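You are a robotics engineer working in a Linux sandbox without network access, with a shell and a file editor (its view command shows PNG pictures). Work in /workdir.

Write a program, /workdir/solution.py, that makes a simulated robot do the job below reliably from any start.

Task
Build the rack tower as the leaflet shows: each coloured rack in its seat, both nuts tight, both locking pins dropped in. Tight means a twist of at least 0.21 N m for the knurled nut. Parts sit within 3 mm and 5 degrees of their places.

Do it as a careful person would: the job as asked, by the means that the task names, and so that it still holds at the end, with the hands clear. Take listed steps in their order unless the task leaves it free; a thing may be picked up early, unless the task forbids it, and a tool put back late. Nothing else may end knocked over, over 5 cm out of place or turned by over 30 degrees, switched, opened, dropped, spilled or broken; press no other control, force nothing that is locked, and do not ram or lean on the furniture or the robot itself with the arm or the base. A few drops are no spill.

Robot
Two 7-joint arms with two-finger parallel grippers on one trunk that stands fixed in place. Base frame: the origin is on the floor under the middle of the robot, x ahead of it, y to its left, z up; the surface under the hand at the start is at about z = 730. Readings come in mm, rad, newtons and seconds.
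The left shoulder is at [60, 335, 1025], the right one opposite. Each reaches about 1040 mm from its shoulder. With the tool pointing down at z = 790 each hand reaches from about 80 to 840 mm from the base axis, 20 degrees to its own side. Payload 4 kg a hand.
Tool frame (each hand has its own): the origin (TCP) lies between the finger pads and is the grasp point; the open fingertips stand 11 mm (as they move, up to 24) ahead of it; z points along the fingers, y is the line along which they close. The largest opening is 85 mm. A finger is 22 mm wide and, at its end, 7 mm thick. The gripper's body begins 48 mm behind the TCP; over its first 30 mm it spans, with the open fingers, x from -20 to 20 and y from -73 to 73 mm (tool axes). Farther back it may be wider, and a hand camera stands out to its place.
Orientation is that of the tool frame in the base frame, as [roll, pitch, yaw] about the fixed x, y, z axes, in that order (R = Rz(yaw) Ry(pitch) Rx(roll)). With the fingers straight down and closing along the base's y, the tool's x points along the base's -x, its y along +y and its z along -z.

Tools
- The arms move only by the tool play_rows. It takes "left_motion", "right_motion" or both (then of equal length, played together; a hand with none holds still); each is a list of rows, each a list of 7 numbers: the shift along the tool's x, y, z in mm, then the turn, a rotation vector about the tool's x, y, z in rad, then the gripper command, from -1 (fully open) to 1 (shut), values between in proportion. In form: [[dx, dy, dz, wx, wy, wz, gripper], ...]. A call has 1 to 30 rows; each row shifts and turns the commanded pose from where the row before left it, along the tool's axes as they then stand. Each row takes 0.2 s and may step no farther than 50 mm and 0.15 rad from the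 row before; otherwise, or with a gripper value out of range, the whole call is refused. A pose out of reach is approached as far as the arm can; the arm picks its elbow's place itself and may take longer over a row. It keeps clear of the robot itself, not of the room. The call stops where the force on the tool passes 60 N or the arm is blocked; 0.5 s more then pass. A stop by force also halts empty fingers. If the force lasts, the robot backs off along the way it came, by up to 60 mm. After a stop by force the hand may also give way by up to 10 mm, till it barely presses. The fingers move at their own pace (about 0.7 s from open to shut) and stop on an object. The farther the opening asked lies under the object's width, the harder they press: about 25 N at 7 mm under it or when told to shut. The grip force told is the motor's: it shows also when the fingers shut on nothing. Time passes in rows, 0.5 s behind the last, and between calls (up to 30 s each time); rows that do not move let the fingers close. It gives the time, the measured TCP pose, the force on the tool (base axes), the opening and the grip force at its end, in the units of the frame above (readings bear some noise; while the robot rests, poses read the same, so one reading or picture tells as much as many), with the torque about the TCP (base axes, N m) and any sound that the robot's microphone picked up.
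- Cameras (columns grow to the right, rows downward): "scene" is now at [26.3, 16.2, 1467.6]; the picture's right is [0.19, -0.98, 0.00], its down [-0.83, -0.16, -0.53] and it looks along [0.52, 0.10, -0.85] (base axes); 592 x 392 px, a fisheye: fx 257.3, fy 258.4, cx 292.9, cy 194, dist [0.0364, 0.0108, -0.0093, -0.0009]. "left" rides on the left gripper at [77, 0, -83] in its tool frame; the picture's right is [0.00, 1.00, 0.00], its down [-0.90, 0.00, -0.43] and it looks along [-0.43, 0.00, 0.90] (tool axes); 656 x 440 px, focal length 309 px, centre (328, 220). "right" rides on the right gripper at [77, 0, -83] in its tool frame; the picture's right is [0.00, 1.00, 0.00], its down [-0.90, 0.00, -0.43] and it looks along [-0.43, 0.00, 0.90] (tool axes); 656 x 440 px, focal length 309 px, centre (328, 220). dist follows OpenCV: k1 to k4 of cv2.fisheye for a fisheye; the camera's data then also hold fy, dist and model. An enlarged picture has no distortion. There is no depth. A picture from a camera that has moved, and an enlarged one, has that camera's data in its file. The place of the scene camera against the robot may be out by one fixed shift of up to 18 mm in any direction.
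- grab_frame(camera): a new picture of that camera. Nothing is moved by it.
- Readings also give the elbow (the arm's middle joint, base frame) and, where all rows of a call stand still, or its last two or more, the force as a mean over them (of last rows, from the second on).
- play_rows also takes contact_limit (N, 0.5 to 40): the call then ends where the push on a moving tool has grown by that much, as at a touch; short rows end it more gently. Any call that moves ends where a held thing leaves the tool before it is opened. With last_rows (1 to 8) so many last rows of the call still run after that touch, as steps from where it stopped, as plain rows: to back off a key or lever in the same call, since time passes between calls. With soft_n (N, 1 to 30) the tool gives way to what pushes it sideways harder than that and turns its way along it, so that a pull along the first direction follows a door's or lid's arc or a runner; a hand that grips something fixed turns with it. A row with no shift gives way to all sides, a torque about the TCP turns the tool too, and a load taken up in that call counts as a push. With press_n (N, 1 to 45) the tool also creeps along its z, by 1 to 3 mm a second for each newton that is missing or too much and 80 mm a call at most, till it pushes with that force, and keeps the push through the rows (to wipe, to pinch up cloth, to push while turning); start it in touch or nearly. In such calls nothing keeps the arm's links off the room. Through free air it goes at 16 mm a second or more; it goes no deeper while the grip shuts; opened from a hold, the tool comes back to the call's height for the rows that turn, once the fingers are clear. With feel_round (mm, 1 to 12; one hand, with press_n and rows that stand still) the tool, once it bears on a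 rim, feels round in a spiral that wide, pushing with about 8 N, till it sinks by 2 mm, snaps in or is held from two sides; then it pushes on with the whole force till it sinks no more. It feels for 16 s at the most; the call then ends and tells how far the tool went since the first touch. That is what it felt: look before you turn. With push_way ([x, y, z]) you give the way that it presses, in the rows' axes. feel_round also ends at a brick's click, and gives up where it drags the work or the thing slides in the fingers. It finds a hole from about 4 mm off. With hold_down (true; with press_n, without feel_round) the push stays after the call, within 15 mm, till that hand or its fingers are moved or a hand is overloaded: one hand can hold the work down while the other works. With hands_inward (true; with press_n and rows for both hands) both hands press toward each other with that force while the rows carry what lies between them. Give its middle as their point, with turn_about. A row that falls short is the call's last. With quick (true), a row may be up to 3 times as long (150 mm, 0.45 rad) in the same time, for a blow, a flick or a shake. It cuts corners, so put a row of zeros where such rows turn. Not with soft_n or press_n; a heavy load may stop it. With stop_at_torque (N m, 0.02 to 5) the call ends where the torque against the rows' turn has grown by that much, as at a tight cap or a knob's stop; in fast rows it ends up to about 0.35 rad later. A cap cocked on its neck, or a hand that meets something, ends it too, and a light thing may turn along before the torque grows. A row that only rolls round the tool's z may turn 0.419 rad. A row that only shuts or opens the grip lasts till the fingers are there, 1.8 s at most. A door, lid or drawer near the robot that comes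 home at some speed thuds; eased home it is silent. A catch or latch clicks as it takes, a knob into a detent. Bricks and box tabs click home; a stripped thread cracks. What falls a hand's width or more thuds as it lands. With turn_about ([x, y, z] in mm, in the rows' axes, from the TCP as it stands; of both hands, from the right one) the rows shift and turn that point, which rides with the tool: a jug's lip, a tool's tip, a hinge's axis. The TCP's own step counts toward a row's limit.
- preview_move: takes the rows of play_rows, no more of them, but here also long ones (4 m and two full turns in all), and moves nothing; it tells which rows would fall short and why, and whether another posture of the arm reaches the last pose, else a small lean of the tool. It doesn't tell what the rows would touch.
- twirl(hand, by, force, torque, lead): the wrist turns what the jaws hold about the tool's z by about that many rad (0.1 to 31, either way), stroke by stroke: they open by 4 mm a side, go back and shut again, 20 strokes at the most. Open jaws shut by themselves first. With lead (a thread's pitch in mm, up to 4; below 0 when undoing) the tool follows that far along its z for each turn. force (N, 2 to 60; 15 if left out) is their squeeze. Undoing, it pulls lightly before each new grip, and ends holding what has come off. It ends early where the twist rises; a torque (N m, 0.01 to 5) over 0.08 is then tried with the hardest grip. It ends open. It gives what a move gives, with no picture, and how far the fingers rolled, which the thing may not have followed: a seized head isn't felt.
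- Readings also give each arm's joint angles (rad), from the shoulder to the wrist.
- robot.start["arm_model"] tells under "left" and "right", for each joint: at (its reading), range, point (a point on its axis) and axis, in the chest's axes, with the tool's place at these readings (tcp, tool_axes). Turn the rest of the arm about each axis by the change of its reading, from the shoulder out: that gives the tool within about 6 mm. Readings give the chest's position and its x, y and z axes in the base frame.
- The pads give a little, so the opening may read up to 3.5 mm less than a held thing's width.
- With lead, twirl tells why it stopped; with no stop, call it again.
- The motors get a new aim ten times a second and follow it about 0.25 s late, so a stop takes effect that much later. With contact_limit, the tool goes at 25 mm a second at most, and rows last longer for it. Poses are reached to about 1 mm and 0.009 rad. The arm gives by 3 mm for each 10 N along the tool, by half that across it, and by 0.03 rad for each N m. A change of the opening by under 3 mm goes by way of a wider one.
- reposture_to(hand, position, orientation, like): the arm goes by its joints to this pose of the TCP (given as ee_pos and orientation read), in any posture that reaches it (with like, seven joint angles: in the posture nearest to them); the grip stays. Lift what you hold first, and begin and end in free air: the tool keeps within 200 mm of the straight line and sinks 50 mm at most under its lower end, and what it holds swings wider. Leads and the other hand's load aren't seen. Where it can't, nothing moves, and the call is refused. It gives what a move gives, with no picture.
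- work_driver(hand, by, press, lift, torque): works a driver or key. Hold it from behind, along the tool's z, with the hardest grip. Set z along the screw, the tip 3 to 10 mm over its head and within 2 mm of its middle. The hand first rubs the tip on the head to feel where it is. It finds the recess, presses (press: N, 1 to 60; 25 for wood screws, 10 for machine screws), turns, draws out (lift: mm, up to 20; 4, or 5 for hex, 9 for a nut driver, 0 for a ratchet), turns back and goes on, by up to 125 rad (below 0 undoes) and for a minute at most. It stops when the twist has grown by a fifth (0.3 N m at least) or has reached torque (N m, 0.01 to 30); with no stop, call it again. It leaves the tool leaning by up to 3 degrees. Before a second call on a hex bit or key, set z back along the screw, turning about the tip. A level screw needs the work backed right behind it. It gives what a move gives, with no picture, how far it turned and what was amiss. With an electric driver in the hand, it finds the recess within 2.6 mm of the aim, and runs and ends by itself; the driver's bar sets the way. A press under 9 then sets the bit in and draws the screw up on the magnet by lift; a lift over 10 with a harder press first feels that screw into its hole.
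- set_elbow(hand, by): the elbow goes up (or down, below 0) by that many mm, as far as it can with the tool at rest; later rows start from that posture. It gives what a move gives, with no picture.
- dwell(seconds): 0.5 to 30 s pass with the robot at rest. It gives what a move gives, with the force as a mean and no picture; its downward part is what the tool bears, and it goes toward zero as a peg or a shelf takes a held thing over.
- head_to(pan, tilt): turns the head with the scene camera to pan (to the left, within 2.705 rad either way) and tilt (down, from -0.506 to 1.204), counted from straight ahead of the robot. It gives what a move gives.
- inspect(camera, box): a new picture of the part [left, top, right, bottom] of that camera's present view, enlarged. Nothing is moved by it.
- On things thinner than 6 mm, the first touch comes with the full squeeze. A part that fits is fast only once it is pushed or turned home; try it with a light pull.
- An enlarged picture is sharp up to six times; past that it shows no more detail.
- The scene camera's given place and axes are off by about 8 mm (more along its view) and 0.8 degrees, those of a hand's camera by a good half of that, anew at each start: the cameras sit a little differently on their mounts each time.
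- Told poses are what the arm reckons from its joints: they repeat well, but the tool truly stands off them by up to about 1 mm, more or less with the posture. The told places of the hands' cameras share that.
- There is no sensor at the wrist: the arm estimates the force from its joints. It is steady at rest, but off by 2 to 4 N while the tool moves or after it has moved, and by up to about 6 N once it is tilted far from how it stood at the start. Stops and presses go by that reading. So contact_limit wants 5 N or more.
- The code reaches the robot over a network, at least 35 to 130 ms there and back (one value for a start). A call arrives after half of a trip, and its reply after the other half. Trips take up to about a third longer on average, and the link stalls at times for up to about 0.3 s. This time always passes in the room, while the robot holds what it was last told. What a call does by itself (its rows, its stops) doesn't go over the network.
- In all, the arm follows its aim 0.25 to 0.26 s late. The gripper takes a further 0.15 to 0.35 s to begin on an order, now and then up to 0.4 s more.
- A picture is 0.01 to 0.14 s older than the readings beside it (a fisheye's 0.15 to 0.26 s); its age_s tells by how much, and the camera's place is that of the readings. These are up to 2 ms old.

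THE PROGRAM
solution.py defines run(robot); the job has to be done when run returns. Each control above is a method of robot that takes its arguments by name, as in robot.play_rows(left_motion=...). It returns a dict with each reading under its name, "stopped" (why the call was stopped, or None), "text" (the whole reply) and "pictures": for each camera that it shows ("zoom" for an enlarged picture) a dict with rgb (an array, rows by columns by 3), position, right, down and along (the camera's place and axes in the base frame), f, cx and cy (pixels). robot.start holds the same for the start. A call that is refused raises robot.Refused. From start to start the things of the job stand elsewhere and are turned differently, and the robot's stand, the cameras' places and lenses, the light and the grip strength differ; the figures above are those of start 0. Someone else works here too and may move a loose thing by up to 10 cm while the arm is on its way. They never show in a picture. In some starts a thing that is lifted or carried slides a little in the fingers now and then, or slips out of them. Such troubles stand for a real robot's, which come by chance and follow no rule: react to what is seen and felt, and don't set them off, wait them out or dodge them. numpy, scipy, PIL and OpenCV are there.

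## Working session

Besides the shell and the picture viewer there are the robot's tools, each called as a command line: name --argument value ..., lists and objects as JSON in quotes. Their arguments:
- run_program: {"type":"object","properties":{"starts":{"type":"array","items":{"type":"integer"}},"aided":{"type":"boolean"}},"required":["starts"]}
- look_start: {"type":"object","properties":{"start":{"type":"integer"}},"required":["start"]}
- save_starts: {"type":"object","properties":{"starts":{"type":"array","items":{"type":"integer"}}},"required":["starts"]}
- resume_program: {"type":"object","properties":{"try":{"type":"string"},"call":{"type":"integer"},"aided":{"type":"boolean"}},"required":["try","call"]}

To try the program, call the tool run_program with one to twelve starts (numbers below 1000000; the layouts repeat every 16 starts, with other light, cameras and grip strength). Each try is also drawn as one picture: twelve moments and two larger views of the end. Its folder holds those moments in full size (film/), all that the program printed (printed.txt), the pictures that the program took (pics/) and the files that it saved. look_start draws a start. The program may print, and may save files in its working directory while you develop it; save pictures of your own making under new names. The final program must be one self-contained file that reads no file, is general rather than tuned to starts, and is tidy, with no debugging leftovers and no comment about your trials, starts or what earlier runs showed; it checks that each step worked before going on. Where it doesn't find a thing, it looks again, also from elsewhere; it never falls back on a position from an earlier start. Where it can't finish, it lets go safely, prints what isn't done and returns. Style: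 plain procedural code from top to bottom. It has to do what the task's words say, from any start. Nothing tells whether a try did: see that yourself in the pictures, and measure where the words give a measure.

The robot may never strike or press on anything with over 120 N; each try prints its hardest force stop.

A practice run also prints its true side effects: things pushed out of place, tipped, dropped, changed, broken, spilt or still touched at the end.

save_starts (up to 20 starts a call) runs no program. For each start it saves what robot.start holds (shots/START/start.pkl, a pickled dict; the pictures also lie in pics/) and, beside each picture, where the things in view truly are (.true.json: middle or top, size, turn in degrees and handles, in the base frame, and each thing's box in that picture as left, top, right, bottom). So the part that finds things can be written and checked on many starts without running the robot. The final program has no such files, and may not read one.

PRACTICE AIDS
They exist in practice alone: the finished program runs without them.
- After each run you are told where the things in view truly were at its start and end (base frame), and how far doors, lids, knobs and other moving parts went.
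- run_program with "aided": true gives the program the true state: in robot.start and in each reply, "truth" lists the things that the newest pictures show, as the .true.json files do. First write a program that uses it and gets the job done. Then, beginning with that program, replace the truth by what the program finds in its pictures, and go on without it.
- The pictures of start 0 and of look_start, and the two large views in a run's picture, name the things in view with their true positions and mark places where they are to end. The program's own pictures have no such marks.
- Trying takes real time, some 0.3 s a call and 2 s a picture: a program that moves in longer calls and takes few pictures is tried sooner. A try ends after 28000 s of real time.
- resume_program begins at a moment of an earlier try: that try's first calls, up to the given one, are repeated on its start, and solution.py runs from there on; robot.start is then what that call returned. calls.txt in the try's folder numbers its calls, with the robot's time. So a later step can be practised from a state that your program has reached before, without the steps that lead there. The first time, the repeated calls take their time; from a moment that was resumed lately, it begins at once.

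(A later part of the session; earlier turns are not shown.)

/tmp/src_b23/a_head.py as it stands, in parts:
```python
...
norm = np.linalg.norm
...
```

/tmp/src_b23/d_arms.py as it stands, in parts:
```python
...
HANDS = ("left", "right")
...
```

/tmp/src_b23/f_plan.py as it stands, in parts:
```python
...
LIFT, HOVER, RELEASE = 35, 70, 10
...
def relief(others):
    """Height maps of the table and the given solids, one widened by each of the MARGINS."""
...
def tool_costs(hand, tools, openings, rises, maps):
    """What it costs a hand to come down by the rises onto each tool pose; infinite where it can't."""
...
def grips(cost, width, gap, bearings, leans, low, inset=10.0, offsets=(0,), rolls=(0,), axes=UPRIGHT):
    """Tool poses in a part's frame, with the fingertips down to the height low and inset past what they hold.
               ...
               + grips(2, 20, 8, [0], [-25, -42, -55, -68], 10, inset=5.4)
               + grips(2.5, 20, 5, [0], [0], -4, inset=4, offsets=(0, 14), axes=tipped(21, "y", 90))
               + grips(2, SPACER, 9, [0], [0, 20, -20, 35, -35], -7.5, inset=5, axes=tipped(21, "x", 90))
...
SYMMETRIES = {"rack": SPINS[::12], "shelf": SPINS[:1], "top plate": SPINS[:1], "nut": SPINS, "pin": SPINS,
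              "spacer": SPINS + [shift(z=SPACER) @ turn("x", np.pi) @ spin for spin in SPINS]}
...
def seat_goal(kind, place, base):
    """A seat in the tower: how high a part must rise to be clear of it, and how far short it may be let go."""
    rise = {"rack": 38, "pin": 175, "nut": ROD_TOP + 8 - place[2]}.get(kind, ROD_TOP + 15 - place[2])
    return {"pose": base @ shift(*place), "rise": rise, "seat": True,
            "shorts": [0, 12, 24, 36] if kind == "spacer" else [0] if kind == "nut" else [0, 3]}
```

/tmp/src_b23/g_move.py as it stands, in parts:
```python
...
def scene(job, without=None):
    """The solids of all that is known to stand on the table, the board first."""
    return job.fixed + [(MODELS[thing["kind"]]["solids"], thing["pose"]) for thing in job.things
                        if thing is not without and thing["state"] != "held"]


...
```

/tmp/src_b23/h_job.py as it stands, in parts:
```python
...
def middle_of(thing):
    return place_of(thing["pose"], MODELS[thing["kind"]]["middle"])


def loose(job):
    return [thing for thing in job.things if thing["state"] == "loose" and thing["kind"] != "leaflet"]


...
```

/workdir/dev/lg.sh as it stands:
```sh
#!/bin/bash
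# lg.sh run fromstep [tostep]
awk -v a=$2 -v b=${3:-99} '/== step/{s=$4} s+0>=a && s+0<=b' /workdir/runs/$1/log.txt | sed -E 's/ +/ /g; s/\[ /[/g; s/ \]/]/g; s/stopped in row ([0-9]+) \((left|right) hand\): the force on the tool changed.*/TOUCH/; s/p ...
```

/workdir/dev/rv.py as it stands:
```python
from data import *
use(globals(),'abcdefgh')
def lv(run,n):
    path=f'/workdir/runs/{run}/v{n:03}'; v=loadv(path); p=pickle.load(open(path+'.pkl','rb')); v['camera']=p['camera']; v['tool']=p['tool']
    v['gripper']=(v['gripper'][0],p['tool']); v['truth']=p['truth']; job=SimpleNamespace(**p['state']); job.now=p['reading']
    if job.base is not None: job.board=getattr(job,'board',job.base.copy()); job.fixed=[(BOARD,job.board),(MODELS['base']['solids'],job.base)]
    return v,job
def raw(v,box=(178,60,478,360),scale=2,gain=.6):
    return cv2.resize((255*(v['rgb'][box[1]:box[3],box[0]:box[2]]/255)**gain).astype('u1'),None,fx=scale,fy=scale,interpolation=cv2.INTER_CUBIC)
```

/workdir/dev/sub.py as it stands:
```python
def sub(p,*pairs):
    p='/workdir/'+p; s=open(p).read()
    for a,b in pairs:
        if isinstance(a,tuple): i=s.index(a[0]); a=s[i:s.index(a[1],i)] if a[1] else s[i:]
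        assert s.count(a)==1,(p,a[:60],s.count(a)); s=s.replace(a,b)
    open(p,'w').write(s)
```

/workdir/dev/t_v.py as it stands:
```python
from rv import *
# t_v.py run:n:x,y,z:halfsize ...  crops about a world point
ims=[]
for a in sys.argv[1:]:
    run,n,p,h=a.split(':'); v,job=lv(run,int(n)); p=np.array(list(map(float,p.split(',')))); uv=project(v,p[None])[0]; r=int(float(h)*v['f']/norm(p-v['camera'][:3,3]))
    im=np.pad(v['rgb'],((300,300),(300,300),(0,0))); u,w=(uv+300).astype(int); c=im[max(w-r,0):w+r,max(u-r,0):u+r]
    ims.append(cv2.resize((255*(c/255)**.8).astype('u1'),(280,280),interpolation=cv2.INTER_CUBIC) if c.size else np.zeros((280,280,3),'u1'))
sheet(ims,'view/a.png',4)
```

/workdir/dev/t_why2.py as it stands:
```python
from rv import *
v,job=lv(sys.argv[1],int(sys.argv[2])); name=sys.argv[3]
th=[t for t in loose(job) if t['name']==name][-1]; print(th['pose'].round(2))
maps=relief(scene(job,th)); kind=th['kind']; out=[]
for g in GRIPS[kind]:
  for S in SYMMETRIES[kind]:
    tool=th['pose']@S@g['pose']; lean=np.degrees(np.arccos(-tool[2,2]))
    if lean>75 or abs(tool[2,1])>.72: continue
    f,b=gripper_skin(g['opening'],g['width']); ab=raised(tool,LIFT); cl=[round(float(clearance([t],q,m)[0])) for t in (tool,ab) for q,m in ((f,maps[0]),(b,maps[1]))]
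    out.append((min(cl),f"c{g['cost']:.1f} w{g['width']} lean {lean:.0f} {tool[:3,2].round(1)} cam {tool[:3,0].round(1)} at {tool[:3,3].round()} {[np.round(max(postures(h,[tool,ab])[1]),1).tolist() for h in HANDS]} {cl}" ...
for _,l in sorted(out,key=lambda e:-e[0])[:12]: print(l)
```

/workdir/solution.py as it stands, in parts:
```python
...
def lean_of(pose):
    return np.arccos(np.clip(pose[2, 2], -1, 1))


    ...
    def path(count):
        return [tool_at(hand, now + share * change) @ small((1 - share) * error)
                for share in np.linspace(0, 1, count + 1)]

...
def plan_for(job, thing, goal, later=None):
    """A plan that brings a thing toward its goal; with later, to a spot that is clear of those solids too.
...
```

run_program --starts '[130,134,137,139]' --aided true

```text
start 130: the program ran to its end; ended at 1957 s after 1225 calls; force stops 0; side effects: none; picture: runs/023_start130/film.png
truly, at the start (base frame, mm): blue half rack middle [378.0, -110.0, 760.0], turned 11.0 degrees; tower spacer middle [449.0, 368.0, 759.0], turned -123.0 degrees; red half rack middle [744.0, -107.0, 752.0], turned -177.0 degrees; tower spacer middle [284.0, 515.0, 751.0], turned -130.0 degrees; tower shelf middle [381.0, 470.0, 763.0], turned -90.0 degrees; yellow half rack middle [585.0, -20.0, 760.0], turned -90.0 degrees; tower spacer middle [285.0, 236.0, 751.0], turned -176.0 degrees; green half rack middle [375.0, -231.0, 760.0], turned 26.0 degrees; tower spacer middle [337.0, 288.0, 759.0], turned 18.0 degrees; tower shelf middle [488.0, 527.0, 762.0], turned -96.0 degrees; white half rack middle [585.0, -135.0, 760.0], turned -90.0 degrees; tower spacer middle [407.0, 232.0, 759.0], turned 155.0 degrees; pink half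 rack middle [359.0, 55.0, 760.0], turned 79.0 degrees; tower spacer middle [285.0, 87.0, 751.0], turned -6.0 degrees; tower top plate middle [643.0, 548.0, 761.0], turned -92.0 degrees; locking pin middle [544.0, -226.0, 831.0], turned -90.0 degrees
truly, at the end (base frame, mm): blue half rack middle [521.0, 230.0, 770.0], turned -90.0 degrees; red half rack middle [520.0, 130.0, 770.0], turned 90.0 degrees; tower shelf middle [511.0, 180.0, 864.0], turned -90.0 degrees; yellow half rack middle [519.0, 229.0, 821.0], turned -90.0 degrees; green half rack middle [520.0, 131.0, 821.0], turned -90.0 degrees; tower shelf middle [510.0, 180.0, 813.0], turned -90.0 degrees; white half rack middle [520.0, 230.0, 872.0], turned 90.0 degrees; pink half rack middle [519.0, 130.0, 872.0], turned 90.0 degrees; tower top plate middle [511.0, 180.0, 918.0], turned -90.0 degrees; locking pin middle [482.0, 231.0, 835.0], turned 43.0 degrees; locking pin middle [482.0, 131.0, 835.0], turned -139.0 degrees; knurled nut middle [520.0, 68.0, 922.0], turned -173.0 degrees; knurled nut middle [520.0, 292.0, 922.0], turned -57.0 degrees
The tower is built.

start 134: the program ran to its end; ended at 1730 s after 1127 calls; force stops 0; side effects: tower rack yellow was dropped, not set down; tower shelf was dropped, not set down; tower shelf was dropped, not set down; tower rack red was dropped, not set down; picture: runs/023_start134/film.png
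truly, at the start (base frame, mm): blue half rack middle [540.0, -285.0, 760.0], turned -90.0 degrees; tower spacer middle [718.0, 180.0, 740.0], turned 91.0 degrees; red half rack middle [633.0, -172.0, 760.0], turned -96.0 degrees; tower spacer middle [401.0, 10.0, 759.0], turned 153.0 degrees; tower shelf middle [431.0, 320.0, 763.0], turned -90.0 degrees; yellow half rack middle [726.0, -235.0, 755.0], turned 96.0 degrees; tower spacer middle [368.0, -68.0, 759.0], turned 106.0 degrees; green half rack middle [392.0, -275.0, 760.0], turned -180.0 degrees; tower spacer middle [686.0, -60.0, 759.0], turned -54.0 degrees; tower shelf middle [536.0, 320.0, 763.0], turned -90.0 degrees; white half rack middle [635.0, -285.0, 760.0], turned -90.0 degrees; tower spacer middle [370.0, 66.0, 759.0], turned 75.0 degrees; pink half rack middle [362.0, -180.0, 760.0], turned 3.0 degrees; tower spacer middle [448.0, -425.0, 740.0], turned 3.0 degrees; tower top plate middle [641.0, 320.0, 766.0], turned -90.0 degrees; locking pin middle [594.0, -376.0, 831.0], turned -90.0 degrees
truly, at the end (base frame, mm): blue half rack middle [569.0, 79.0, 770.0], turned 90.0 degrees; tower spacer middle [570.0, 142.0, 877.0], turned -30.0 degrees; red half rack middle [570.0, -20.0, 770.0], turned -90.0 degrees; tower spacer middle [521.0, -43.0, 775.0], turned 141.0 degrees; tower shelf middle [561.0, 30.0, 864.0], turned -90.0 degrees; yellow half rack middle [570.0, 80.0, 821.0], turned 90.0 degrees; green half rack middle [569.0, -19.0, 821.0], turned 90.0 degrees; tower shelf middle [561.0, 30.0, 813.0], turned -90.0 degrees; white half rack middle [635.0, -285.0, 760.0], turned -90.0 degrees; pink half rack middle [362.0, -180.0, 760.0], turned 3.0 degrees; tower top plate middle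 [642.0, 320.0, 766.0], turned -90.0 degrees; locking pin middle [594.0, -376.0, 831.0], turned -90.0 degrees; locking pin middle [654.0, -376.0, 831.0], turned -90.0 degrees; knurled nut middle [345.0, -10.0, 742.0], turned -66.0 degrees; knurled nut middle [371.0, 155.0, 747.0], turned -89.0 degrees
Not done: spacer, white rack, pink rack, top plate, nut, nut, pin, pin

start 137: the program ran to its end; ended at 2032 s after 1316 calls; force stops 0; side effects: none; picture: runs/023_start137/film.png
truly, at the start (base frame, mm): blue half rack middle [677.0, -186.0, 760.0], turned -5.0 degrees; tower spacer middle [434.0, 117.0, 751.0], turned -94.0 degrees; red half rack middle [640.0, -70.0, 760.0], turned -90.0 degrees; tower spacer middle [809.0, 317.0, 751.0], turned 167.0 degrees; tower shelf middle [531.0, 420.0, 763.0], turned -90.0 degrees; yellow half rack middle [457.0, -15.0, 760.0], turned 175.0 degrees; tower spacer middle [728.0, -88.0, 759.0], turned -121.0 degrees; green half rack middle [573.0, -242.0, 760.0], turned 51.0 degrees; tower spacer middle [469.0, -141.0, 759.0], turned -44.0 degrees; tower shelf middle [636.0, 420.0, 763.0], turned -90.0 degrees; white half rack middle [826.0, -152.0, 756.0], turned -77.0 degrees; tower spacer middle [472.0, 256.0, 759.0], turned -52.0 degrees; pink half rack middle [530.0, 126.0, 760.0], turned 84.0 degrees; tower spacer middle [788.0, 112.0, 759.0], turned 82.0 degrees; tower top plate middle [832.0, 480.0, 761.0], turned 161.0 degrees; locking pin middle [693.0, -275.0, 831.0], turned -90.0 degrees
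truly, at the end (base frame, mm): blue half rack middle [670.0, 180.0, 770.0], turned -90.0 degrees; red half rack middle [671.0, 80.0, 770.0], turned 90.0 degrees; tower shelf middle [662.0, 130.0, 813.0], turned -90.0 degrees; yellow half rack middle [672.0, 179.0, 821.0], turned 90.0 degrees; green half rack middle [672.0, 81.0, 821.0], turned -90.0 degrees; tower shelf middle [662.0, 130.0, 864.0], turned -90.0 degrees; white half rack middle [671.0, 179.0, 872.0], turned -90.0 degrees; pink half rack middle [670.0, 81.0, 872.0], turned -90.0 degrees; tower top plate middle [661.0, 129.0, 918.0], turned -90.0 degrees; locking pin middle [693.0, -275.0, 831.0], turned -90.0 degrees; locking pin middle [754.0, -274.0, 831.0], turned -90.0 degrees; knurled nut middle [670.0, 242.0, 922.0], turned 6.0 degrees
Not done: nut, pin, pin

start 139: the program ran to its end; ended at 1867 s after 1142 calls; force stops 0; side effects: tower pin on the floor; picture: runs/023_start139/film.png
truly, at the start (base frame, mm): blue half rack middle [403.0, -277.0, 759.0], turned 174.0 degrees; tower spacer middle [382.0, 334.0, 740.0], turned 90.0 degrees; red half rack middle [544.0, -191.0, 760.0], turned -91.0 degrees; tower spacer middle [728.0, -35.0, 759.0], turned 57.0 degrees; tower shelf middle [481.0, 320.0, 763.0], turned -90.0 degrees; yellow half rack middle [863.0, -333.0, 752.0], turned 25.0 degrees; tower spacer middle [444.0, 124.0, 759.0], turned -114.0 degrees; green half rack middle [568.0, -387.0, 760.0], turned 44.0 degrees; tower spacer middle [379.0, 32.0, 740.0], turned 97.0 degrees; tower shelf middle [586.0, 320.0, 763.0], turned -90.0 degrees; white half rack middle [430.0, -361.0, 760.0], turned -168.0 degrees; tower spacer middle [737.0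, -163.0, 759.0], turned 70.0 degrees; pink half rack middle [398.0, -55.0, 758.0], turned -17.0 degrees; tower spacer middle [475.0, -269.0, 759.0], turned 66.0 degrees; tower top plate middle [739.0, 385.0, 762.0], turned -92.0 degrees; locking pin middle [644.0, -376.0, 831.0], turned -90.0 degrees
truly, at the end (base frame, mm): blue half rack middle [621.0, 80.0, 770.0], turned 90.0 degrees; red half rack middle [619.0, -20.0, 770.0], turned -90.0 degrees; tower shelf middle [611.0, 29.0, 813.0], turned -90.0 degrees; yellow half rack middle [619.0, 78.0, 821.0], turned 90.0 degrees; green half rack middle [620.0, -21.0, 821.0], turned -90.0 degrees; tower shelf middle [611.0, 29.0, 864.0], turned -90.0 degrees; white half rack middle [619.0, 78.0, 872.0], turned 90.0 degrees; pink half rack middle [619.0, -21.0, 872.0], turned 90.0 degrees; tower top plate middle [611.0, 30.0, 918.0], turned -90.0 degrees; locking pin middle [582.0, 80.0, 835.0], turned -87.0 degrees; knurled nut middle [620.0, 142.0, 922.0], turned 173.0 degrees; knurled nut middle [620.0, -82.0, 922.0], turned 171.0 degrees
Not done: pin
```

```bash
cd /workdir; for s in 130 134 137 139; do echo "$s drops: $(grep -c 'DROPPED\|left the tool' runs/023_start$s/log.txt) $(tail -1 runs/023_start$s/log.txt)"; done; W=190 dev/lg.sh 023_start134 12 | grep -v "^[0-9]* *#\|travel" | head -50; echo; W=190 dev/lg.sh 023_start137 16 | grep -v "^[0-9]* *#\|travel\|TEXT" | head -60
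```

```text
130 drops: 14 1957 END cpu 401 calls 1225 views 232
134 drops: 8 1730 END cpu 464 calls 1127 views 235
137 drops: 9 2032 END cpu 992 calls 1316 views 268
139 drops: 11 1867 END cpu 355 calls 1142 views 220
1467 == step 12 call 913 ('spacer', 'spacer', (0, -112, 118))
1467 FREE UP spacer False
1493 STOCK v190 4 views 2s {} spacer[380 139 768]/48/0.46 true[190 4 7] tilt 0
1553 STOCK v202 12 views 3s {'spacer': 1}
1553 STOCK v202 12 views 3s {} spacer[521 -42 775]/0/0.81 true[0 -1 0] tilt 0
1553 FREE UP spacer False
1580 STOCK v206 4 views 2s {} spacer[380 139 768]/49/0.43 true[190 4 7] tilt 0
1637 STOCK v218 12 views 3s {} spacer[730 -611 751]/0/0.51 true[-160 529 24] tilt 0
1637 take spacer [730 -611 730] right cost 0.3 lean [0 -25 0] seat
1646 v219 track spacer [730 -611 730] [0.9 0.4 0 0 0 0] sup 0.01 true[-161 529 24] tilt 0
1664 STOCK v223 4 views 6s {'spacer': 1}
1664 took False w 85.0
1720 STOCK v235 12 views 2s {'spacer': 1}
1720 STOCK v235 12 views 3s {} spacer[521 -43 775]/0/0.63 true[0 0 0] tilt 0
1720 FREE UP spacer False
1730 END cpu 464 calls 1127 views 235

1638 == step 16 call 990 ('nut', 'nut', (0, 112, 168))
1638 take nut [761 321 750] left cost 3.8 lean [0 -35 0] relay [485 30 738]
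1646 v194 track nut [761 321 750] [-1.8 -1.5 0 0 -0.1 0.2] sup 0.09 
1664 STOCK v198 4 views 4s {} nut[745 199 747]/0/0.78 
1664 took False w 85.1
1664 FREE UP nut False
1664 FREE UP nut False
1687 STOCK v202 4 views 0s {} nut[752 294 747]/0/0.85 
1705 STOCK v206 4 views 1s {} nut[746 199 747]/0/0.49 
1758 STOCK v218 12 views 1s {} pin[691 -275 830]/0/0.73 true[2 0 1] tilt 1 pin[753 -275 829]/1/0.68 true[-60 0 2] tilt 1
1758 take nut [752 294 738] left cost 0.0 lean [0 0 0] seat
1770 v219 track nut [752 294 738] [-0.4 -0.1 0 0 0 0] sup 0.62 
1777 took True w 29.6
1780 v220 in_hand [0.3 0.1 0.2 0 0 0] sup 0.77 0.0s 
1780 seat [0.35 -0.22 0]
1783 left 7.1 off [-0.3 0.5 7.1 0.4 -0.4 -0.3]
1804 == step 17 call 1110 ('nut', 'nut', (0, -112, 168))
1804 FREE UP nut False
1822 STOCK v224 4 views 1s {} nut[746 199 747]/0/0.54 
1873 STOCK v236 12 views 0s {}
1873 FREE UP nut False
1896 STOCK v240 4 views 2s {} nut[746 199 747]/0/0.58 
1950 STOCK v252 12 views 2s {} pin[694 -275 829]/2/0.79 true[-1 0 2] tilt 1 pin[755 -275 829]/1/0.84 true[-62 0 2] tilt 1
1950 FREE UP nut False
1975 STOCK v256 4 views 2s {} nut[746 199 747]/0/0.55 
2027 STOCK v268 12 views 0s {}
2027 FREE UP nut False
2032 END cpu 992 calls 1316 views 268
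```

```bash
cd /workdir; python3 dev/t_why2.py 023_start134 203 spacer | cut -c1-170; grep -n "DROPPED\|nut\[" runs/023_start137/log.txt | cut -c1-150 | tail -12;  grep -n "DROPPED\|spacer\[521\|spacer\[52" runs/023_start134/log.txt | cut -c1-150; W=170 dev/lg.sh 023_start134 11 11 | grep -v "^[0-9]* *#\|travel" | head -40; python3 dev/t_v.py 023_start134:203:521,-43,775:110 023_start134:204:521,-43,775:110 023_start137:222:746,199,747:110 023_start137:221:746,199,747:110
```

```text
150:907   DROPPED spacer [670.  18. 935.] w 0.0
199:1096   DROPPED shelf [672. 132. 942.] w 0.0
235:1324   DROPPED spacer [544.  -8. 849.] w 0.0
273:1460   DROPPED pink rack [567. 106. 887.] w 0.0
301:1575   DROPPED top plate [783. 183. 939.] w 0.0
305:1593 STOCK v190 4 views 18s {} top plate[782. 243. 769.]/8/0.87 true[-0.  0.  0.] tilt 8 nut[761. 329. 755.]/59/0.65  nut[686. 233. 905.]/82/0.48 
318:1664 STOCK v198 4 views 4s {} nut[745. 199. 747.]/0/0.78 
322:1687 STOCK v202 4 views 0s {} nut[752. 294. 747.]/0/0.85 
323:1705 STOCK v206 4 views 1s {} nut[746. 199. 747.]/0/0.49 
337:1822 STOCK v224 4 views 1s {} nut[746. 199. 747.]/0/0.54 
340:1896 STOCK v240 4 views 2s {} nut[746. 199. 747.]/0/0.58 
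344:1975 STOCK v256 4 views 2s {} nut[746. 199. 747.]/0/0.55 
14:160   DROPPED spacer [570. 141. 935.] w 0.0
44:305   DROPPED spacer [569. -82. 971.] w 0.0
84:546   DROPPED red rack [569. -20. 829.] w 0.0
106:659   DROPPED shelf [595. 133. 958.] w 0.0
168:1046   DROPPED yellow rack [569.  80. 876.] w 0.0
199:1206   DROPPED green rack [ 523. -176.  905.] w 0.0
205:1241 STOCK v164 4 views 2s {} green rack[ 504. -205.  760.]/0/0.77 true[1. 1. 0.] tilt 0 spacer[521. -42. 775.]/0/0.92 true[ 0. -1.  0.] tilt 0
223:1302   DROPPED shelf [498. 226. 946.] w 0.0
247:1413   DROPPED spacer [706. 120. 800.] w 0.0
271:1553 STOCK v202 12 views 3s {} spacer[521. -42. 775.]/0/0.81 true[-0. -1.  0.] tilt 0
284:1720 STOCK v235 12 views 3s {} spacer[521. -43. 775.]/0/0.63 true[-0. -0.  0.] tilt 0
1395 == step 11 call 869 ('spacer', 'spacer', (0, 112, 118))
1395 take spacer [696 178 740] left cost 4.9 lean [87 -27 -27] relay [410 -16 748]
1403 v179 track spacer [738 179 740] [-0.2 0.3 0.1 0 0 -0.3] sup 0.41 true[1 1 0] tilt 90
1409 took True w 42.1
1413 DROPPED spacer [706 120 800] w 0.0
1413 LINE UP failed, w 0.0
1413 PUT BACK, still held: True
1435 STOCK v183 4 views 1s {} spacer[709 141 744]/76/0.92 true[1 1 0] tilt 102
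1435 take spacer [729 135 739] left cost 2.1 lean [0 -55 0] seat
1446 v184 track spacer [729 135 739] [-0.8 0.7 0.4 -0.2 0 -0.8] sup 0.61 true[1 0 -1] tilt 102
1452 took True w 19.1
1457 v185 in_hand [-0.2 0.1 0.1 0.1 -0.9 0.2] sup 0.87 0.0s true[0 0 -2] tilt 178
1457 seat [0 -0.05 0]
1462 left 1.5 off [0.3 0.5 1.5 -0.3 -0.1 0]
1467 v186 seat check False [0.4 -0.4 0 0 0 0] sup 0.83 true[0 0 0] tilt 180Traceback (most recent call last):
  File "/workdir/dev/t_why2.py", line 3, in <module>
    th=[t for t in loose(job) if t['name']==name][-1]; print(th['pose'].round(2))
       ~~~~~~~~~~~~~~~~~~~~~~~~~~~~~~~~~~~~~~~~~~^^^^
IndexError: list index out of range
```

View /workdir/view/a.png

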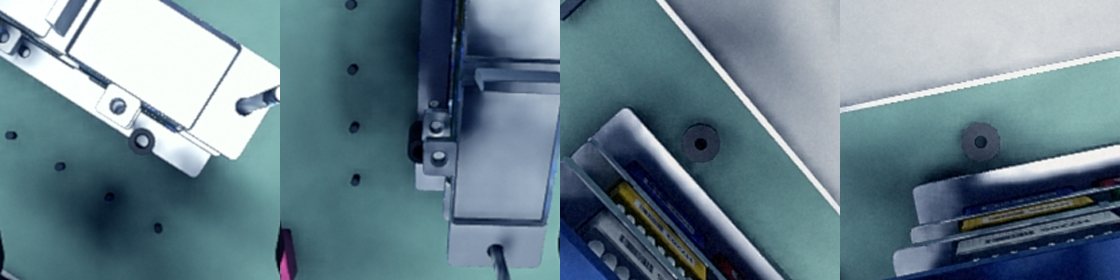

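```bash
cd /workdir; python3 dev/t_why2.py 023_start134 186 spacer 2>&1 | cut -c1-170 | head -5; cat > dev/t_g.py <<'E'
from rv import *
def explore(run,n,name,near,G):
    v,job=lv(run,n); th=min([t for t in loose(job) if t['name']==name],key=lambda t:norm(middle_of(t)[:2]-near)); maps=relief(scene(job,th)); print(name,middle_of(th).round())
    for tag,gs in G:
        for g in gs:
            tools=th['pose']@np.array(SYMMETRIES[name])@g['pose']
            for h in HANDS:
                c=tool_costs(h,tools,(g['opening'],g['width']),LIFT,maps)
                if np.isfinite(c.min()): t=tools[c.argmin()]; print('  ',tag,h,round(c.min(),1),np.isfinite(c).sum(),t[:3,2].round(2),t[:3,0].round(2))
explore('023_start134',186,'spacer',(521,-43),[((gap,l,low,ins,r),grips(2,20,gap,[0],[l],low,inset=ins,rolls=(r,))) for gap in (3,5) for l in (25,40,55,68,-55,-68) for low in (10,22) for ins in (4,) for r in (0,15,-15)])
explore('023_start137',225,'nut',(746,199),[((l,off,r),grips(2,30,5,[0],[l],6 if not r else 9,inset=5,offsets=(off,),rolls=(r,))) for l in (0,4,8,12) for off in (0,6,9) for r in (0,12,-12)])
E
python3 dev/t_g.py
```

```text
[[ -0.26   0.97  -0.   569.96]
 [ -0.97  -0.26   0.01 142.26]
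 [  0.01   0.     1.   857.39]
 [  0.     0.     0.     1.  ]]
c1.2 w20 lean 0 [ 0. -0. -1.] cam [-0.3 -1.   0. ] at [570. 143. 897.] [0.0, inf] [17, 26, 52, 61]
spacer [521. -42. 775.]
   (3, 25, 10, 4, 0) left 0.8 1 [ 0.37  0.21 -0.91] [0.78 0.45 0.42]
   (3, 25, 10, 4, 0) right 2.5 1 [ 0.37  0.21 -0.91] [0.78 0.45 0.42]
   (3, 25, 22, 4, 0) left 0.6 1 [ 0.37  0.21 -0.91] [0.78 0.45 0.42]
   (3, 25, 22, 4, 0) right 2.1 1 [ 0.37  0.21 -0.91] [0.78 0.45 0.42]
   (3, 40, 10, 4, 0) left 0.9 1 [ 0.56  0.32 -0.77] [0.66 0.38 0.64]
   (3, 40, 10, 4, 0) right 1.1 1 [ 0.56  0.32 -0.77] [0.66 0.38 0.64]
   (3, 40, 10, 4, -15) left 1.0 1 [ 0.62  0.26 -0.74] [0.54 0.54 0.64]
   (3, 40, 10, 4, -15) right 1.3 1 [ 0.62  0.26 -0.74] [0.54 0.54 0.64]
   (3, 40, 22, 4, 0) left 0.9 1 [ 0.56  0.32 -0.77] [0.66 0.38 0.64]
   (3, 40, 22, 4, 0) right 1.1 1 [ 0.56  0.32 -0.77] [0.66 0.38 0.64]
   (3, 40, 22, 4, -15) left 1.0 1 [ 0.62  0.26 -0.74] [0.54 0.54 0.64]
   (3, 40, 22, 4, -15) right 1.3 1 [ 0.62  0.26 -0.74] [0.54 0.54 0.64]
   (3, 55, 10, 4, 0) left 1.1 1 [ 0.71  0.41 -0.57] [0.5  0.29 0.82]
   (3, 55, 10, 4, -15) left 1.4 1 [ 0.74  0.38 -0.55] [0.41 0.41 0.82]
   (3, 55, 22, 4, 0) left 1.1 1 [ 0.71  0.41 -0.57] [0.5  0.29 0.82]
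   (3, 55, 22, 4, -15) left 1.2 1 [ 0.74  0.38 -0.55] [0.41 0.41 0.82]
   (3, 68, 10, 4, 0) left 1.6 1 [ 0.8   0.46 -0.37] [0.32 0.19 0.93]
   (3, 68, 10, 4, 15) left 1.6 1 [ 0.8   0.48 -0.36] [0.36 0.1  0.93]
   (3, 68, 10, 4, -15) left 1.7 1 [ 0.82  0.45 -0.36] [0.26 0.27 0.93]
   (3, 68, 22, 4, 0) left 1.6 1 [ 0.8   0.46 -0.37] [0.32 0.19 0.93]
   (3, 68, 22, 4, 15) left 1.6 1 [ 0.8   0.48 -0.36] [0.36 0.1  0.93]
   (3, 68, 22, 4, -15) left 1.7 1 [ 0.82  0.45 -0.36] [0.26 0.27 0.93]
   (3, -55, 10, 4, 0) left 1.8 1 [ 0.71  0.41 -0.57] [-0.5  -0.29 -0.82]
   (3, -55, 22, 4, 0) left 1.8 1 [ 0.71  0.41 -0.57] [-0.5  -0.29 -0.82]
   (5, 25, 10, 4, 0) left 0.8 1 [ 0.37  0.21 -0.91] [0.78 0.45 0.42]
   (5, 25, 10, 4, 0) right 2.5 1 [ 0.37  0.21 -0.91] [0.78 0.45 0.42]
   (5, 25, 22, 4, 0) left 0.6 1 [ 0.37  0.21 -0.91] [0.78 0.45 0.42]
   (5, 25, 22, 4, 0) right 2.1 1 [ 0.37  0.21 -0.91] [0.78 0.45 0.42]
   (5, 40, 10, 4, 0) left 0.9 1 [ 0.56  0.32 -0.77] [0.66 0.38 0.64]
   (5, 40, 10, 4, 0) right 1.1 1 [ 0.56  0.32 -0.77] [0.66 0.38 0.64]
   (5, 40, 22, 4, 0) left 0.9 1 [ 0.56  0.32 -0.77] [0.66 0.38 0.64]
   (5, 40, 22, 4, 0) right 1.1 1 [ 0.56  0.32 -0.77] [0.66 0.38 0.64]
   (5, 55, 10, 4, 0) left 1.1 1 [ 0.71  0.41 -0.57] [0.5  0.29 0.82]
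   (5, 55, 10, 4, -15) left 1.4 1 [ 0.74  0.38 -0.55] [0.41 0.41 0.82]
   (5, 55, 22, 4, 0) left 1.1 1 [ 0.71  0.41 -0.57] [0.5  0.29 0.82]
   (5, 55, 22, 4, -15) left 1.2 1 [ 0.74  0.38 -0.55] [0.41 0.41 0.82]
   (5, 68, 10, 4, 0) left 1.6 1 [ 0.8   0.46 -0.37] [0.32 0.19 0.93]
   (5, 68, 10, 4, 15) left 1.6 1 [ 0.8   0.48 -0.36] [0.36 0.1  0.93]
   (5, 68, 10, 4, -15) left 1.7 1 [ 0.82  0.45 -0.36] [0.26 0.27 0.93]
   (5, 68, 22, 4, 0) left 1.6 1 [ 0.8   0.46 -0.37] [0.32 0.19 0.93]
   (5, 68, 22, 4, 15) left 1.6 1 [ 0.8   0.48 -0.36] [0.36 0.1  0.93]
   (5, 68, 22, 4, -15) left 1.7 1 [ 0.82  0.45 -0.36] [0.26 0.27 0.93]
   (5, -55, 10, 4, 0) left 1.8 1 [ 0.71  0.41 -0.57] [-0.5  -0.29 -0.82]
   (5, -55, 22, 4, 0) left 1.8 1 [ 0.71  0.41 -0.57] [-0.5  -0.29 -0.82]
nut [746. 199. 747.]
```

```bash
cd /workdir; cat > /tmp/e9.py <<'E'
import sys; sys.path.insert(0,'/workdir/dev')
from sub import sub
sub('src/f_plan.py',
('''               + grips(2.5, 20, 5, [0], [0], -4, inset=4,''','''               + grips(3, 20, 4, [0, 5, 10], [25, 50], 16, inset=4)
               + grips(2.5, 20, 5, [0], [0], -4, inset=4,'''))
E
python3 /tmp/e9.py; python3 -c "
import sys; sys.path.insert(0,'dev')
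from rv import *
v,job=lv('023_start134',186); th=min([t for t in loose(job) if t['name']=='spacer'],key=lambda t:norm(middle_of(t)[:2]-(521,-43))); goal=seat_goal('spacer',(0,-112,118),job.base)
for k in range(5):
    p=plan_for(job,th,goal)
    if not p: print('no plan'); break
    print(p['hand'],round(p['cost'],1),p['goal']['seat'],p['goal']['pose'][:3,3].round(),np.degrees(lean_of(p['goal']['pose'])).round())
    if p['goal']['seat']: break
    th['pose']=p['goal']['pose']
"; dev/par.sh dev/t_plan.py $(seq 0 15) 2>&1 | grep -c "piR[0-9.]* [0-9]*s"; cat /tmp/a.txt /tmp/b.txt | grep -i "none\|error\|FAIL\|inf"; python3 dev/mk.py final; python3 dev/lint.py; grep -c "truth\|pickle\|open(" solution.py; tail -22 solution.py; cp solution.py /tmp/final1.py; md5sum solution.py
```

```text
left 4.7 False [410.   5. 738.] 0.0
right 0.0 True [570. -82. 856.] 0.0
16
2020 lines
0


def run(robot):
    job = SimpleNamespace(robot=robot, now=robot.start, errors=dict.fromkeys(HANDS, (UPRIGHT, UPRIGHT)),
                          opening=dict.fromkeys(HANDS, 85), base=None, board=None, fixed=[UNKNOWN], things=[],
                          held=None, failed=[], searches=0, jolted=False)
    steps = leaflet_steps()
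    try:
        if first_survey(job):
            clear_doubts(job)
            make_room(job, loose(job))
            while steps and build(job, *steps[0]):
                steps.pop(0)
    except robot.Refused as refusal:
        print("The robot refused a move:", refusal)
    with suppress(robot.Refused):
        if job.held:
            put_back(job)
        for hand in HANDS:
            park(job, hand)
    print("Not done: " + ", ".join(name for _, name, _ in steps) if steps else "The tower is built.")

9d8c3fe7b54e75f7812a36f69bd7c2ba  solution.py
```

run_program --starts '[200,201,202,203,204,205]'

```text
start 200: the program ran to its end; ended at 1332 s after 547 calls; force stops 0; side effects: none; picture: runs/024_start200/film.png
truly, at the start (base frame, mm): blue half rack middle [350.0, -205.0, 758.0], turned 70.0 degrees; tower spacer middle [379.0, -82.0, 759.0], turned 85.0 degrees; red half rack middle [540.0, -120.0, 760.0], turned -90.0 degrees; tower spacer middle [323.0, -31.0, 751.0], turned -153.0 degrees; tower shelf middle [412.0, 380.0, 763.0], turned 85.0 degrees; yellow half rack middle [635.0, -120.0, 760.0], turned -90.0 degrees; tower spacer middle [689.0, 191.0, 759.0], turned 19.0 degrees; green half rack middle [477.0, -288.0, 760.0], turned -163.0 degrees; tower spacer middle [385.0, 180.0, 759.0], turned -145.0 degrees; tower shelf middle [544.0, 435.0, 763.0], turned 82.0 degrees; white half rack middle [731.0, -220.0, 756.0], turned -17.0 degrees; tower spacer middle [336.0, 274.0, 751.0], turned -174.0 degrees; pink half rack middle [445.0, -120.0, 760.0], turned -90.0 degrees; tower spacer middle [324.0, 72.0, 751.0], turned -45.0 degrees; tower top plate middle [704.0, 436.0, 759.0], turned 77.0 degrees; locking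 pin middle [594.0, -326.0, 831.0], turned -90.0 degrees
truly, at the end (base frame, mm): blue half rack middle [570.0, 130.0, 770.0], turned -90.0 degrees; red half rack middle [571.0, 31.0, 770.0], turned 90.0 degrees; tower shelf middle [561.0, 80.0, 864.0], turned -90.0 degrees; yellow half rack middle [569.0, 130.0, 821.0], turned 90.0 degrees; green half rack middle [569.0, 31.0, 821.0], turned -90.0 degrees; tower shelf middle [561.0, 80.0, 813.0], turned -90.0 degrees; white half rack middle [570.0, 131.0, 872.0], turned 90.0 degrees; pink half rack middle [571.0, 30.0, 872.0], turned -90.0 degrees; tower top plate middle [561.0, 79.0, 918.0], turned -90.0 degrees; locking pin middle [532.0, 129.0, 835.0], turned -90.0 degrees; locking pin middle [532.0, 29.0, 835.0], turned -90.0 degrees; knurled nut middle [570.0, 192.0, 915.0], turned 179.0 degrees; knurled nut middle [570.0, -32.0, 915.0], turned -113.0 degrees
The tower is built.

start 201: the program ran to its end; ended at 1157 s after 479 calls; force stops 0; side effects: none; picture: runs/024_start201/film.png
truly, at the start (base frame, mm): blue half rack middle [677.0, -186.0, 760.0], turned -5.0 degrees; tower spacer middle [434.0, 117.0, 751.0], turned -94.0 degrees; red half rack middle [640.0, -70.0, 760.0], turned -90.0 degrees; tower spacer middle [809.0, 317.0, 751.0], turned 167.0 degrees; tower shelf middle [531.0, 420.0, 763.0], turned -90.0 degrees; yellow half rack middle [457.0, -15.0, 760.0], turned 175.0 degrees; tower spacer middle [728.0, -88.0, 759.0], turned -121.0 degrees; green half rack middle [573.0, -242.0, 760.0], turned 51.0 degrees; tower spacer middle [469.0, -141.0, 759.0], turned -44.0 degrees; tower shelf middle [636.0, 420.0, 763.0], turned -90.0 degrees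; white half rack middle [826.0, -152.0, 756.0], turned -77.0 degrees; tower spacer middle [472.0, 256.0, 759.0], turned -52.0 degrees; pink half rack middle [530.0, 126.0, 760.0], turned 84.0 degrees; tower spacer middle [788.0, 112.0, 759.0], turned 82.0 degrees; tower top plate middle [832.0, 480.0, 761.0], turned 161.0 degrees; locking pin middle [693.0, -275.0, 831.0], turned -90.0 degrees
truly, at the end (base frame, mm): blue half rack middle [670.0, 180.0, 770.0], turned 90.0 degrees; red half rack middle [671.0, 81.0, 770.0], turned 90.0 degrees; tower shelf middle [661.0, 130.0, 864.0], turned -90.0 degrees; yellow half rack middle [670.0, 180.0, 821.0], turned 90.0 degrees; tower spacer middle [671.0, 18.0, 826.0], turned -122.0 degrees; green half rack middle [669.0, 80.0, 821.0], turned -90.0 degrees; tower shelf middle [661.0, 131.0, 813.0], turned -90.0 degrees; white half rack middle [670.0, 180.0, 872.0], turned -90.0 degrees; tower spacer middle [671.0, 18.0, 775.0], turned -96.0 degrees; pink half rack middle [670.0, 81.0, 872.0], turned -90.0 degrees; tower spacer middle [670.0, 18.0, 877.0], turned 79.0 degrees; tower top plate middle [661.0, 131.0, 918.0], turned -90.0 degrees; locking pin middle [632.0, 180.0, 835.0], turned -90.0 degrees; locking pin middle [631.0, 81.0, 835.0], turned -76.0 degrees; knurled nut middle [670.0, 18.0, 915.0], turned 102.0 degrees; knurled nut middle [670.0, 242.0, 915.0], turned 131.0 degrees
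The tower is built.

start 202: the program ran to its end; ended at 1293 s after 569 calls; force stops 0; side effects: none; picture: runs/024_start202/film.png
truly, at the start (base frame, mm): blue half rack middle [482.0, -386.0, 760.0], turned -165.0 degrees; tower spacer middle [767.0, -100.0, 740.0], turned -94.0 degrees; red half rack middle [590.0, -170.0, 760.0], turned -90.0 degrees; tower spacer middle [508.0, 256.0, 759.0], turned -160.0 degrees; tower shelf middle [417.0, 263.0, 755.0], turned -93.0 degrees; yellow half rack middle [685.0, -170.0, 760.0], turned -90.0 degrees; tower spacer middle [394.0, -218.0, 751.0], turned -178.0 degrees; green half rack middle [620.0, -262.0, 760.0], turned -177.0 degrees; tower spacer middle [379.0, 16.0, 751.0], turned -49.0 degrees; tower shelf middle [586.0, 320.0, 763.0], turned -90.0 degrees; white half rack middle [724.0, -304.0, 760.0], turned -157.0 degrees; tower spacer middle [490.0, -198.0, 759.0], turned 81.0 degrees; pink half rack middle [427.0, -88.0, 760.0], turned 33.0 degrees; tower spacer middle [595.0, -373.0, 759.0], turned -53.0 degrees; tower top plate middle [785.0, 349.0, 756.0], turned -151.0 degrees; locking pin middle [644.0, -376.0, 831.0], turned -90.0 degrees
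truly, at the end (base frame, mm): blue half rack middle [621.0, 80.0, 770.0], turned 90.0 degrees; red half rack middle [621.0, -19.0, 770.0], turned 90.0 degrees; tower shelf middle [612.0, 30.0, 864.0], turned -90.0 degrees; yellow half rack middle [620.0, 79.0, 821.0], turned 90.0 degrees; tower spacer middle [620.0, 143.0, 775.0], turned -72.0 degrees; green half rack middle [619.0, -19.0, 821.0], turned -90.0 degrees; tower shelf middle [611.0, 30.0, 813.0], turned -90.0 degrees; white half rack middle [621.0, 80.0, 872.0], turned -90.0 degrees; tower spacer middle [620.0, 143.0, 826.0], turned 112.0 degrees; pink half rack middle [620.0, -21.0, 872.0], turned -90.0 degrees; tower spacer middle [620.0, 143.0, 877.0], turned 23.0 degrees; tower top plate middle [612.0, 30.0, 918.0], turned -90.0 degrees; locking pin middle [583.0, -20.0, 835.0], turned 18.0 degrees; locking pin middle [583.0, 80.0, 835.0], turned -76.0 degrees; knurled nut middle [620.0, 142.0, 915.0], turned 86.0 degrees; knurled nut middle [620.0, -82.0, 915.0], turned -24.0 degrees
The tower is built.

start 203: the program ran to its end; ended at 1884 s after 1042 calls; force stops 0; side effects: none; picture: runs/024_start203/film.png
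truly, at the start (base frame, mm): blue half rack middle [403.0, -277.0, 759.0], turned 174.0 degrees; tower spacer middle [382.0, 334.0, 740.0], turned 90.0 degrees; red half rack middle [544.0, -191.0, 760.0], turned -91.0 degrees; tower spacer middle [728.0, -35.0, 759.0], turned 57.0 degrees; tower shelf middle [481.0, 320.0, 763.0], turned -90.0 degrees; yellow half rack middle [863.0, -333.0, 752.0], turned 25.0 degrees; tower spacer middle [444.0, 124.0, 759.0], turned -114.0 degrees; green half rack middle [568.0, -387.0, 760.0], turned 44.0 degrees; tower spacer middle [379.0, 32.0, 740.0], turned 98.0 degrees; tower shelf middle [586.0, 320.0, 763.0], turned -90.0 degrees; white half rack middle [430.0, -361.0, 760.0], turned -168.0 degrees; tower spacer middle [737.0, -163.0, 759.0], turned 70.0 degrees; pink half rack middle [398.0, -55.0, 758.0], turned -17.0 degrees; tower spacer middle [475.0, -269.0, 759.0], turned 66.0 degrees; tower top plate middle [739.0, 385.0, 762.0], turned -92.0 degrees; locking pin middle [644.0, -376.0, 831.0], turned -90.0 degrees
truly, at the end (base frame, mm): blue half rack middle [620.0, 80.0, 770.0], turned 90.0 degrees; red half rack middle [621.0, -19.0, 770.0], turned -90.0 degrees; tower shelf middle [612.0, 31.0, 864.0], turned -90.0 degrees; yellow half rack middle [621.0, 81.0, 821.0], turned 90.0 degrees; green half rack middle [621.0, -19.0, 821.0], turned -89.0 degrees; tower shelf middle [611.0, 31.0, 813.0], turned -90.0 degrees; white half rack middle [621.0, 80.0, 872.0], turned 90.0 degrees; pink half rack middle [621.0, -19.0, 872.0], turned 90.0 degrees; tower top plate middle [611.0, 30.0, 918.0], turned -90.0 degrees; locking pin middle [582.0, -18.0, 835.0], turned -27.0 degrees; locking pin middle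 [582.0, 82.0, 835.0], turned -35.0 degrees; knurled nut middle [620.0, -82.0, 915.0], turned -83.0 degrees; knurled nut middle [620.0, 142.0, 915.0], turned 80.0 degrees
The tower is built.

start 204: the program ran to its end; ended at 1098 s after 458 calls; force stops 0; side effects: none; picture: runs/024_start204/film.png
truly, at the start (base frame, mm): blue half rack middle [719.0, -351.0, 757.0], turned -49.0 degrees; tower spacer middle [361.0, -100.0, 759.0], turned -144.0 degrees; red half rack middle [352.0, -190.0, 759.0], turned -142.0 degrees; tower spacer middle [685.0, -52.0, 759.0], turned -117.0 degrees; tower shelf middle [431.0, 270.0, 763.0], turned -90.0 degrees; yellow half rack middle [622.0, -215.0, 760.0], turned 103.0 degrees; tower spacer middle [340.0, 16.0, 751.0], turned 21.0 degrees; green half rack middle [524.0, -344.0, 760.0], turned 109.0 degrees; tower spacer middle [325.0, -28.0, 740.0], turned 96.0 degrees; tower shelf middle [536.0, 270.0, 763.0], turned -90.0 degrees; white half rack middle [422.0, -434.0, 760.0], turned 33.0 degrees; tower spacer middle [328.0, 128.0, 751.0], turned 7.0 degrees; pink half rack middle [364.0, -295.0, 760.0], turned -94.0 degrees; tower spacer middle [482.0, 43.0, 759.0], turned 173.0 degrees; tower top plate middle [658.0, 306.0, 766.0], turned 95.0 degrees; locking pin middle [594.0, -426.0, 831.0], turned -90.0 degrees
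truly, at the end (base frame, mm): blue half rack middle [570.0, 30.0, 770.0], turned 90.0 degrees; red half rack middle [570.0, -71.0, 770.0], turned -90.0 degrees; tower shelf middle [561.0, -20.0, 864.0], turned -90.0 degrees; yellow half rack middle [571.0, 29.0, 821.0], turned 90.0 degrees; green half rack middle [571.0, -70.0, 821.0], turned 90.0 degrees; tower shelf middle [562.0, -20.0, 813.0], turned -90.0 degrees; white half rack middle [570.0, 31.0, 872.0], turned 90.0 degrees; pink half rack middle [569.0, -69.0, 872.0], turned -89.0 degrees; tower top plate middle [561.0, -20.0, 918.0], turned -90.0 degrees; locking pin middle [532.0, 30.0, 835.0], turned 150.0 degrees; locking pin middle [532.0, -70.0, 835.0], turned -91.0 degrees; knurled nut middle [570.0, 92.0, 915.0], turned -4.0 degrees; knurled nut middle [570.0, -132.0, 915.0], turned -35.0 degrees
The tower is built.

start 205: the program ran to its end; ended at 1106 s after 445 calls; force stops 0; side effects: none; picture: runs/024_start205/film.png
truly, at the start (base frame, mm): blue half rack middle [729.0, -306.0, 756.0], turned 145.0 degrees; tower spacer middle [343.0, 258.0, 751.0], turned 2.0 degrees; red half rack middle [394.0, -224.0, 760.0], turned -157.0 degrees; tower spacer middle [323.0, 212.0, 751.0], turned -132.0 degrees; tower shelf middle [431.0, 320.0, 763.0], turned -90.0 degrees; yellow half rack middle [635.0, -170.0, 760.0], turned -90.0 degrees; tower spacer middle [317.0, 55.0, 751.0], turned 127.0 degrees; green half rack middle [480.0, -354.0, 760.0], turned 119.0 degrees; tower spacer middle [729.0, -223.0, 740.0], turned 86.0 degrees; tower shelf middle [536.0, 320.0, 763.0], turned -90.0 degrees; white half rack middle [587.0, -284.0, 760.0], turned -148.0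 degrees; tower spacer middle [369.0, 120.0, 759.0], turned 150.0 degrees; pink half rack middle [401.0, -91.0, 760.0], turned -93.0 degrees; tower spacer middle [668.0, 47.0, 759.0], turned 29.0 degrees; tower top plate middle [641.0, 320.0, 766.0], turned -90.0 degrees; locking pin middle [594.0, -376.0, 831.0], turned -90.0 degrees
truly, at the end (base frame, mm): blue half rack middle [570.0, 80.0, 770.0], turned -90.0 degrees; red half rack middle [570.0, -19.0, 770.0], turned -90.0 degrees; tower shelf middle [561.0, 30.0, 864.0], turned -90.0 degrees; yellow half rack middle [570.0, 79.0, 821.0], turned 90.0 degrees; green half rack middle [570.0, -19.0, 821.0], turned -90.0 degrees; tower shelf middle [561.0, 30.0, 813.0], turned -90.0 degrees; white half rack middle [570.0, 79.0, 872.0], turned 90.0 degrees; pink half rack middle [571.0, -20.0, 872.0], turned -90.0 degrees; tower top plate middle [561.0, 30.0, 918.0], turned -90.0 degrees; locking pin middle [533.0, 79.0, 835.0], turned -60.0 degrees; locking pin middle [532.0, -20.0, 835.0], turned -90.0 degrees; knurled nut middle [570.0, -82.0, 915.0], turned -94.0 degrees; knurled nut middle [570.0, 142.0, 915.0], turned -30.0 degrees
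The tower is built.
```

```bash
cd /workdir; ls runs/024_start203 runs/024_start203/pics | head -20; head -5 runs/024_start203/calls.txt | cut -c1-250; grep -n "twirl" runs/024_start203/calls.txt | cut -c1-330; for s in 200 201 202 203 204 205; do echo "$s: $(grep -c 'left the tool' runs/024_start$s/calls.txt)"; done; df -h /workdir | tail -1
```

```text
runs/024_start203:
calls.txt
film
film.png
pics
printed.txt
solution.py

runs/024_start203/pics:
000_left.json
000_left.png
000_right.json
000_right.png
000_scene.json
000_scene.png
008_left.json
008_left.png
012_left.json
012_left.png
017_left.json
1 0.3 s preview_move
2 6.3 s play_rows
3 6.5 s preview_move
4 12.2 s play_rows
5 13.3 s dwell
513:513 889.7 s twirl
514:514 961.8 s twirl
515:515 1015.5 s twirl
565:565 1149.9 s twirl
566:566 1210.6 s twirl
567:567 1265.0 s twirl
200: 0
201: 0
202: 0
203: 0
204: 0
205: 0
/dev/vda        252G  8.2G   73G  11% /
```

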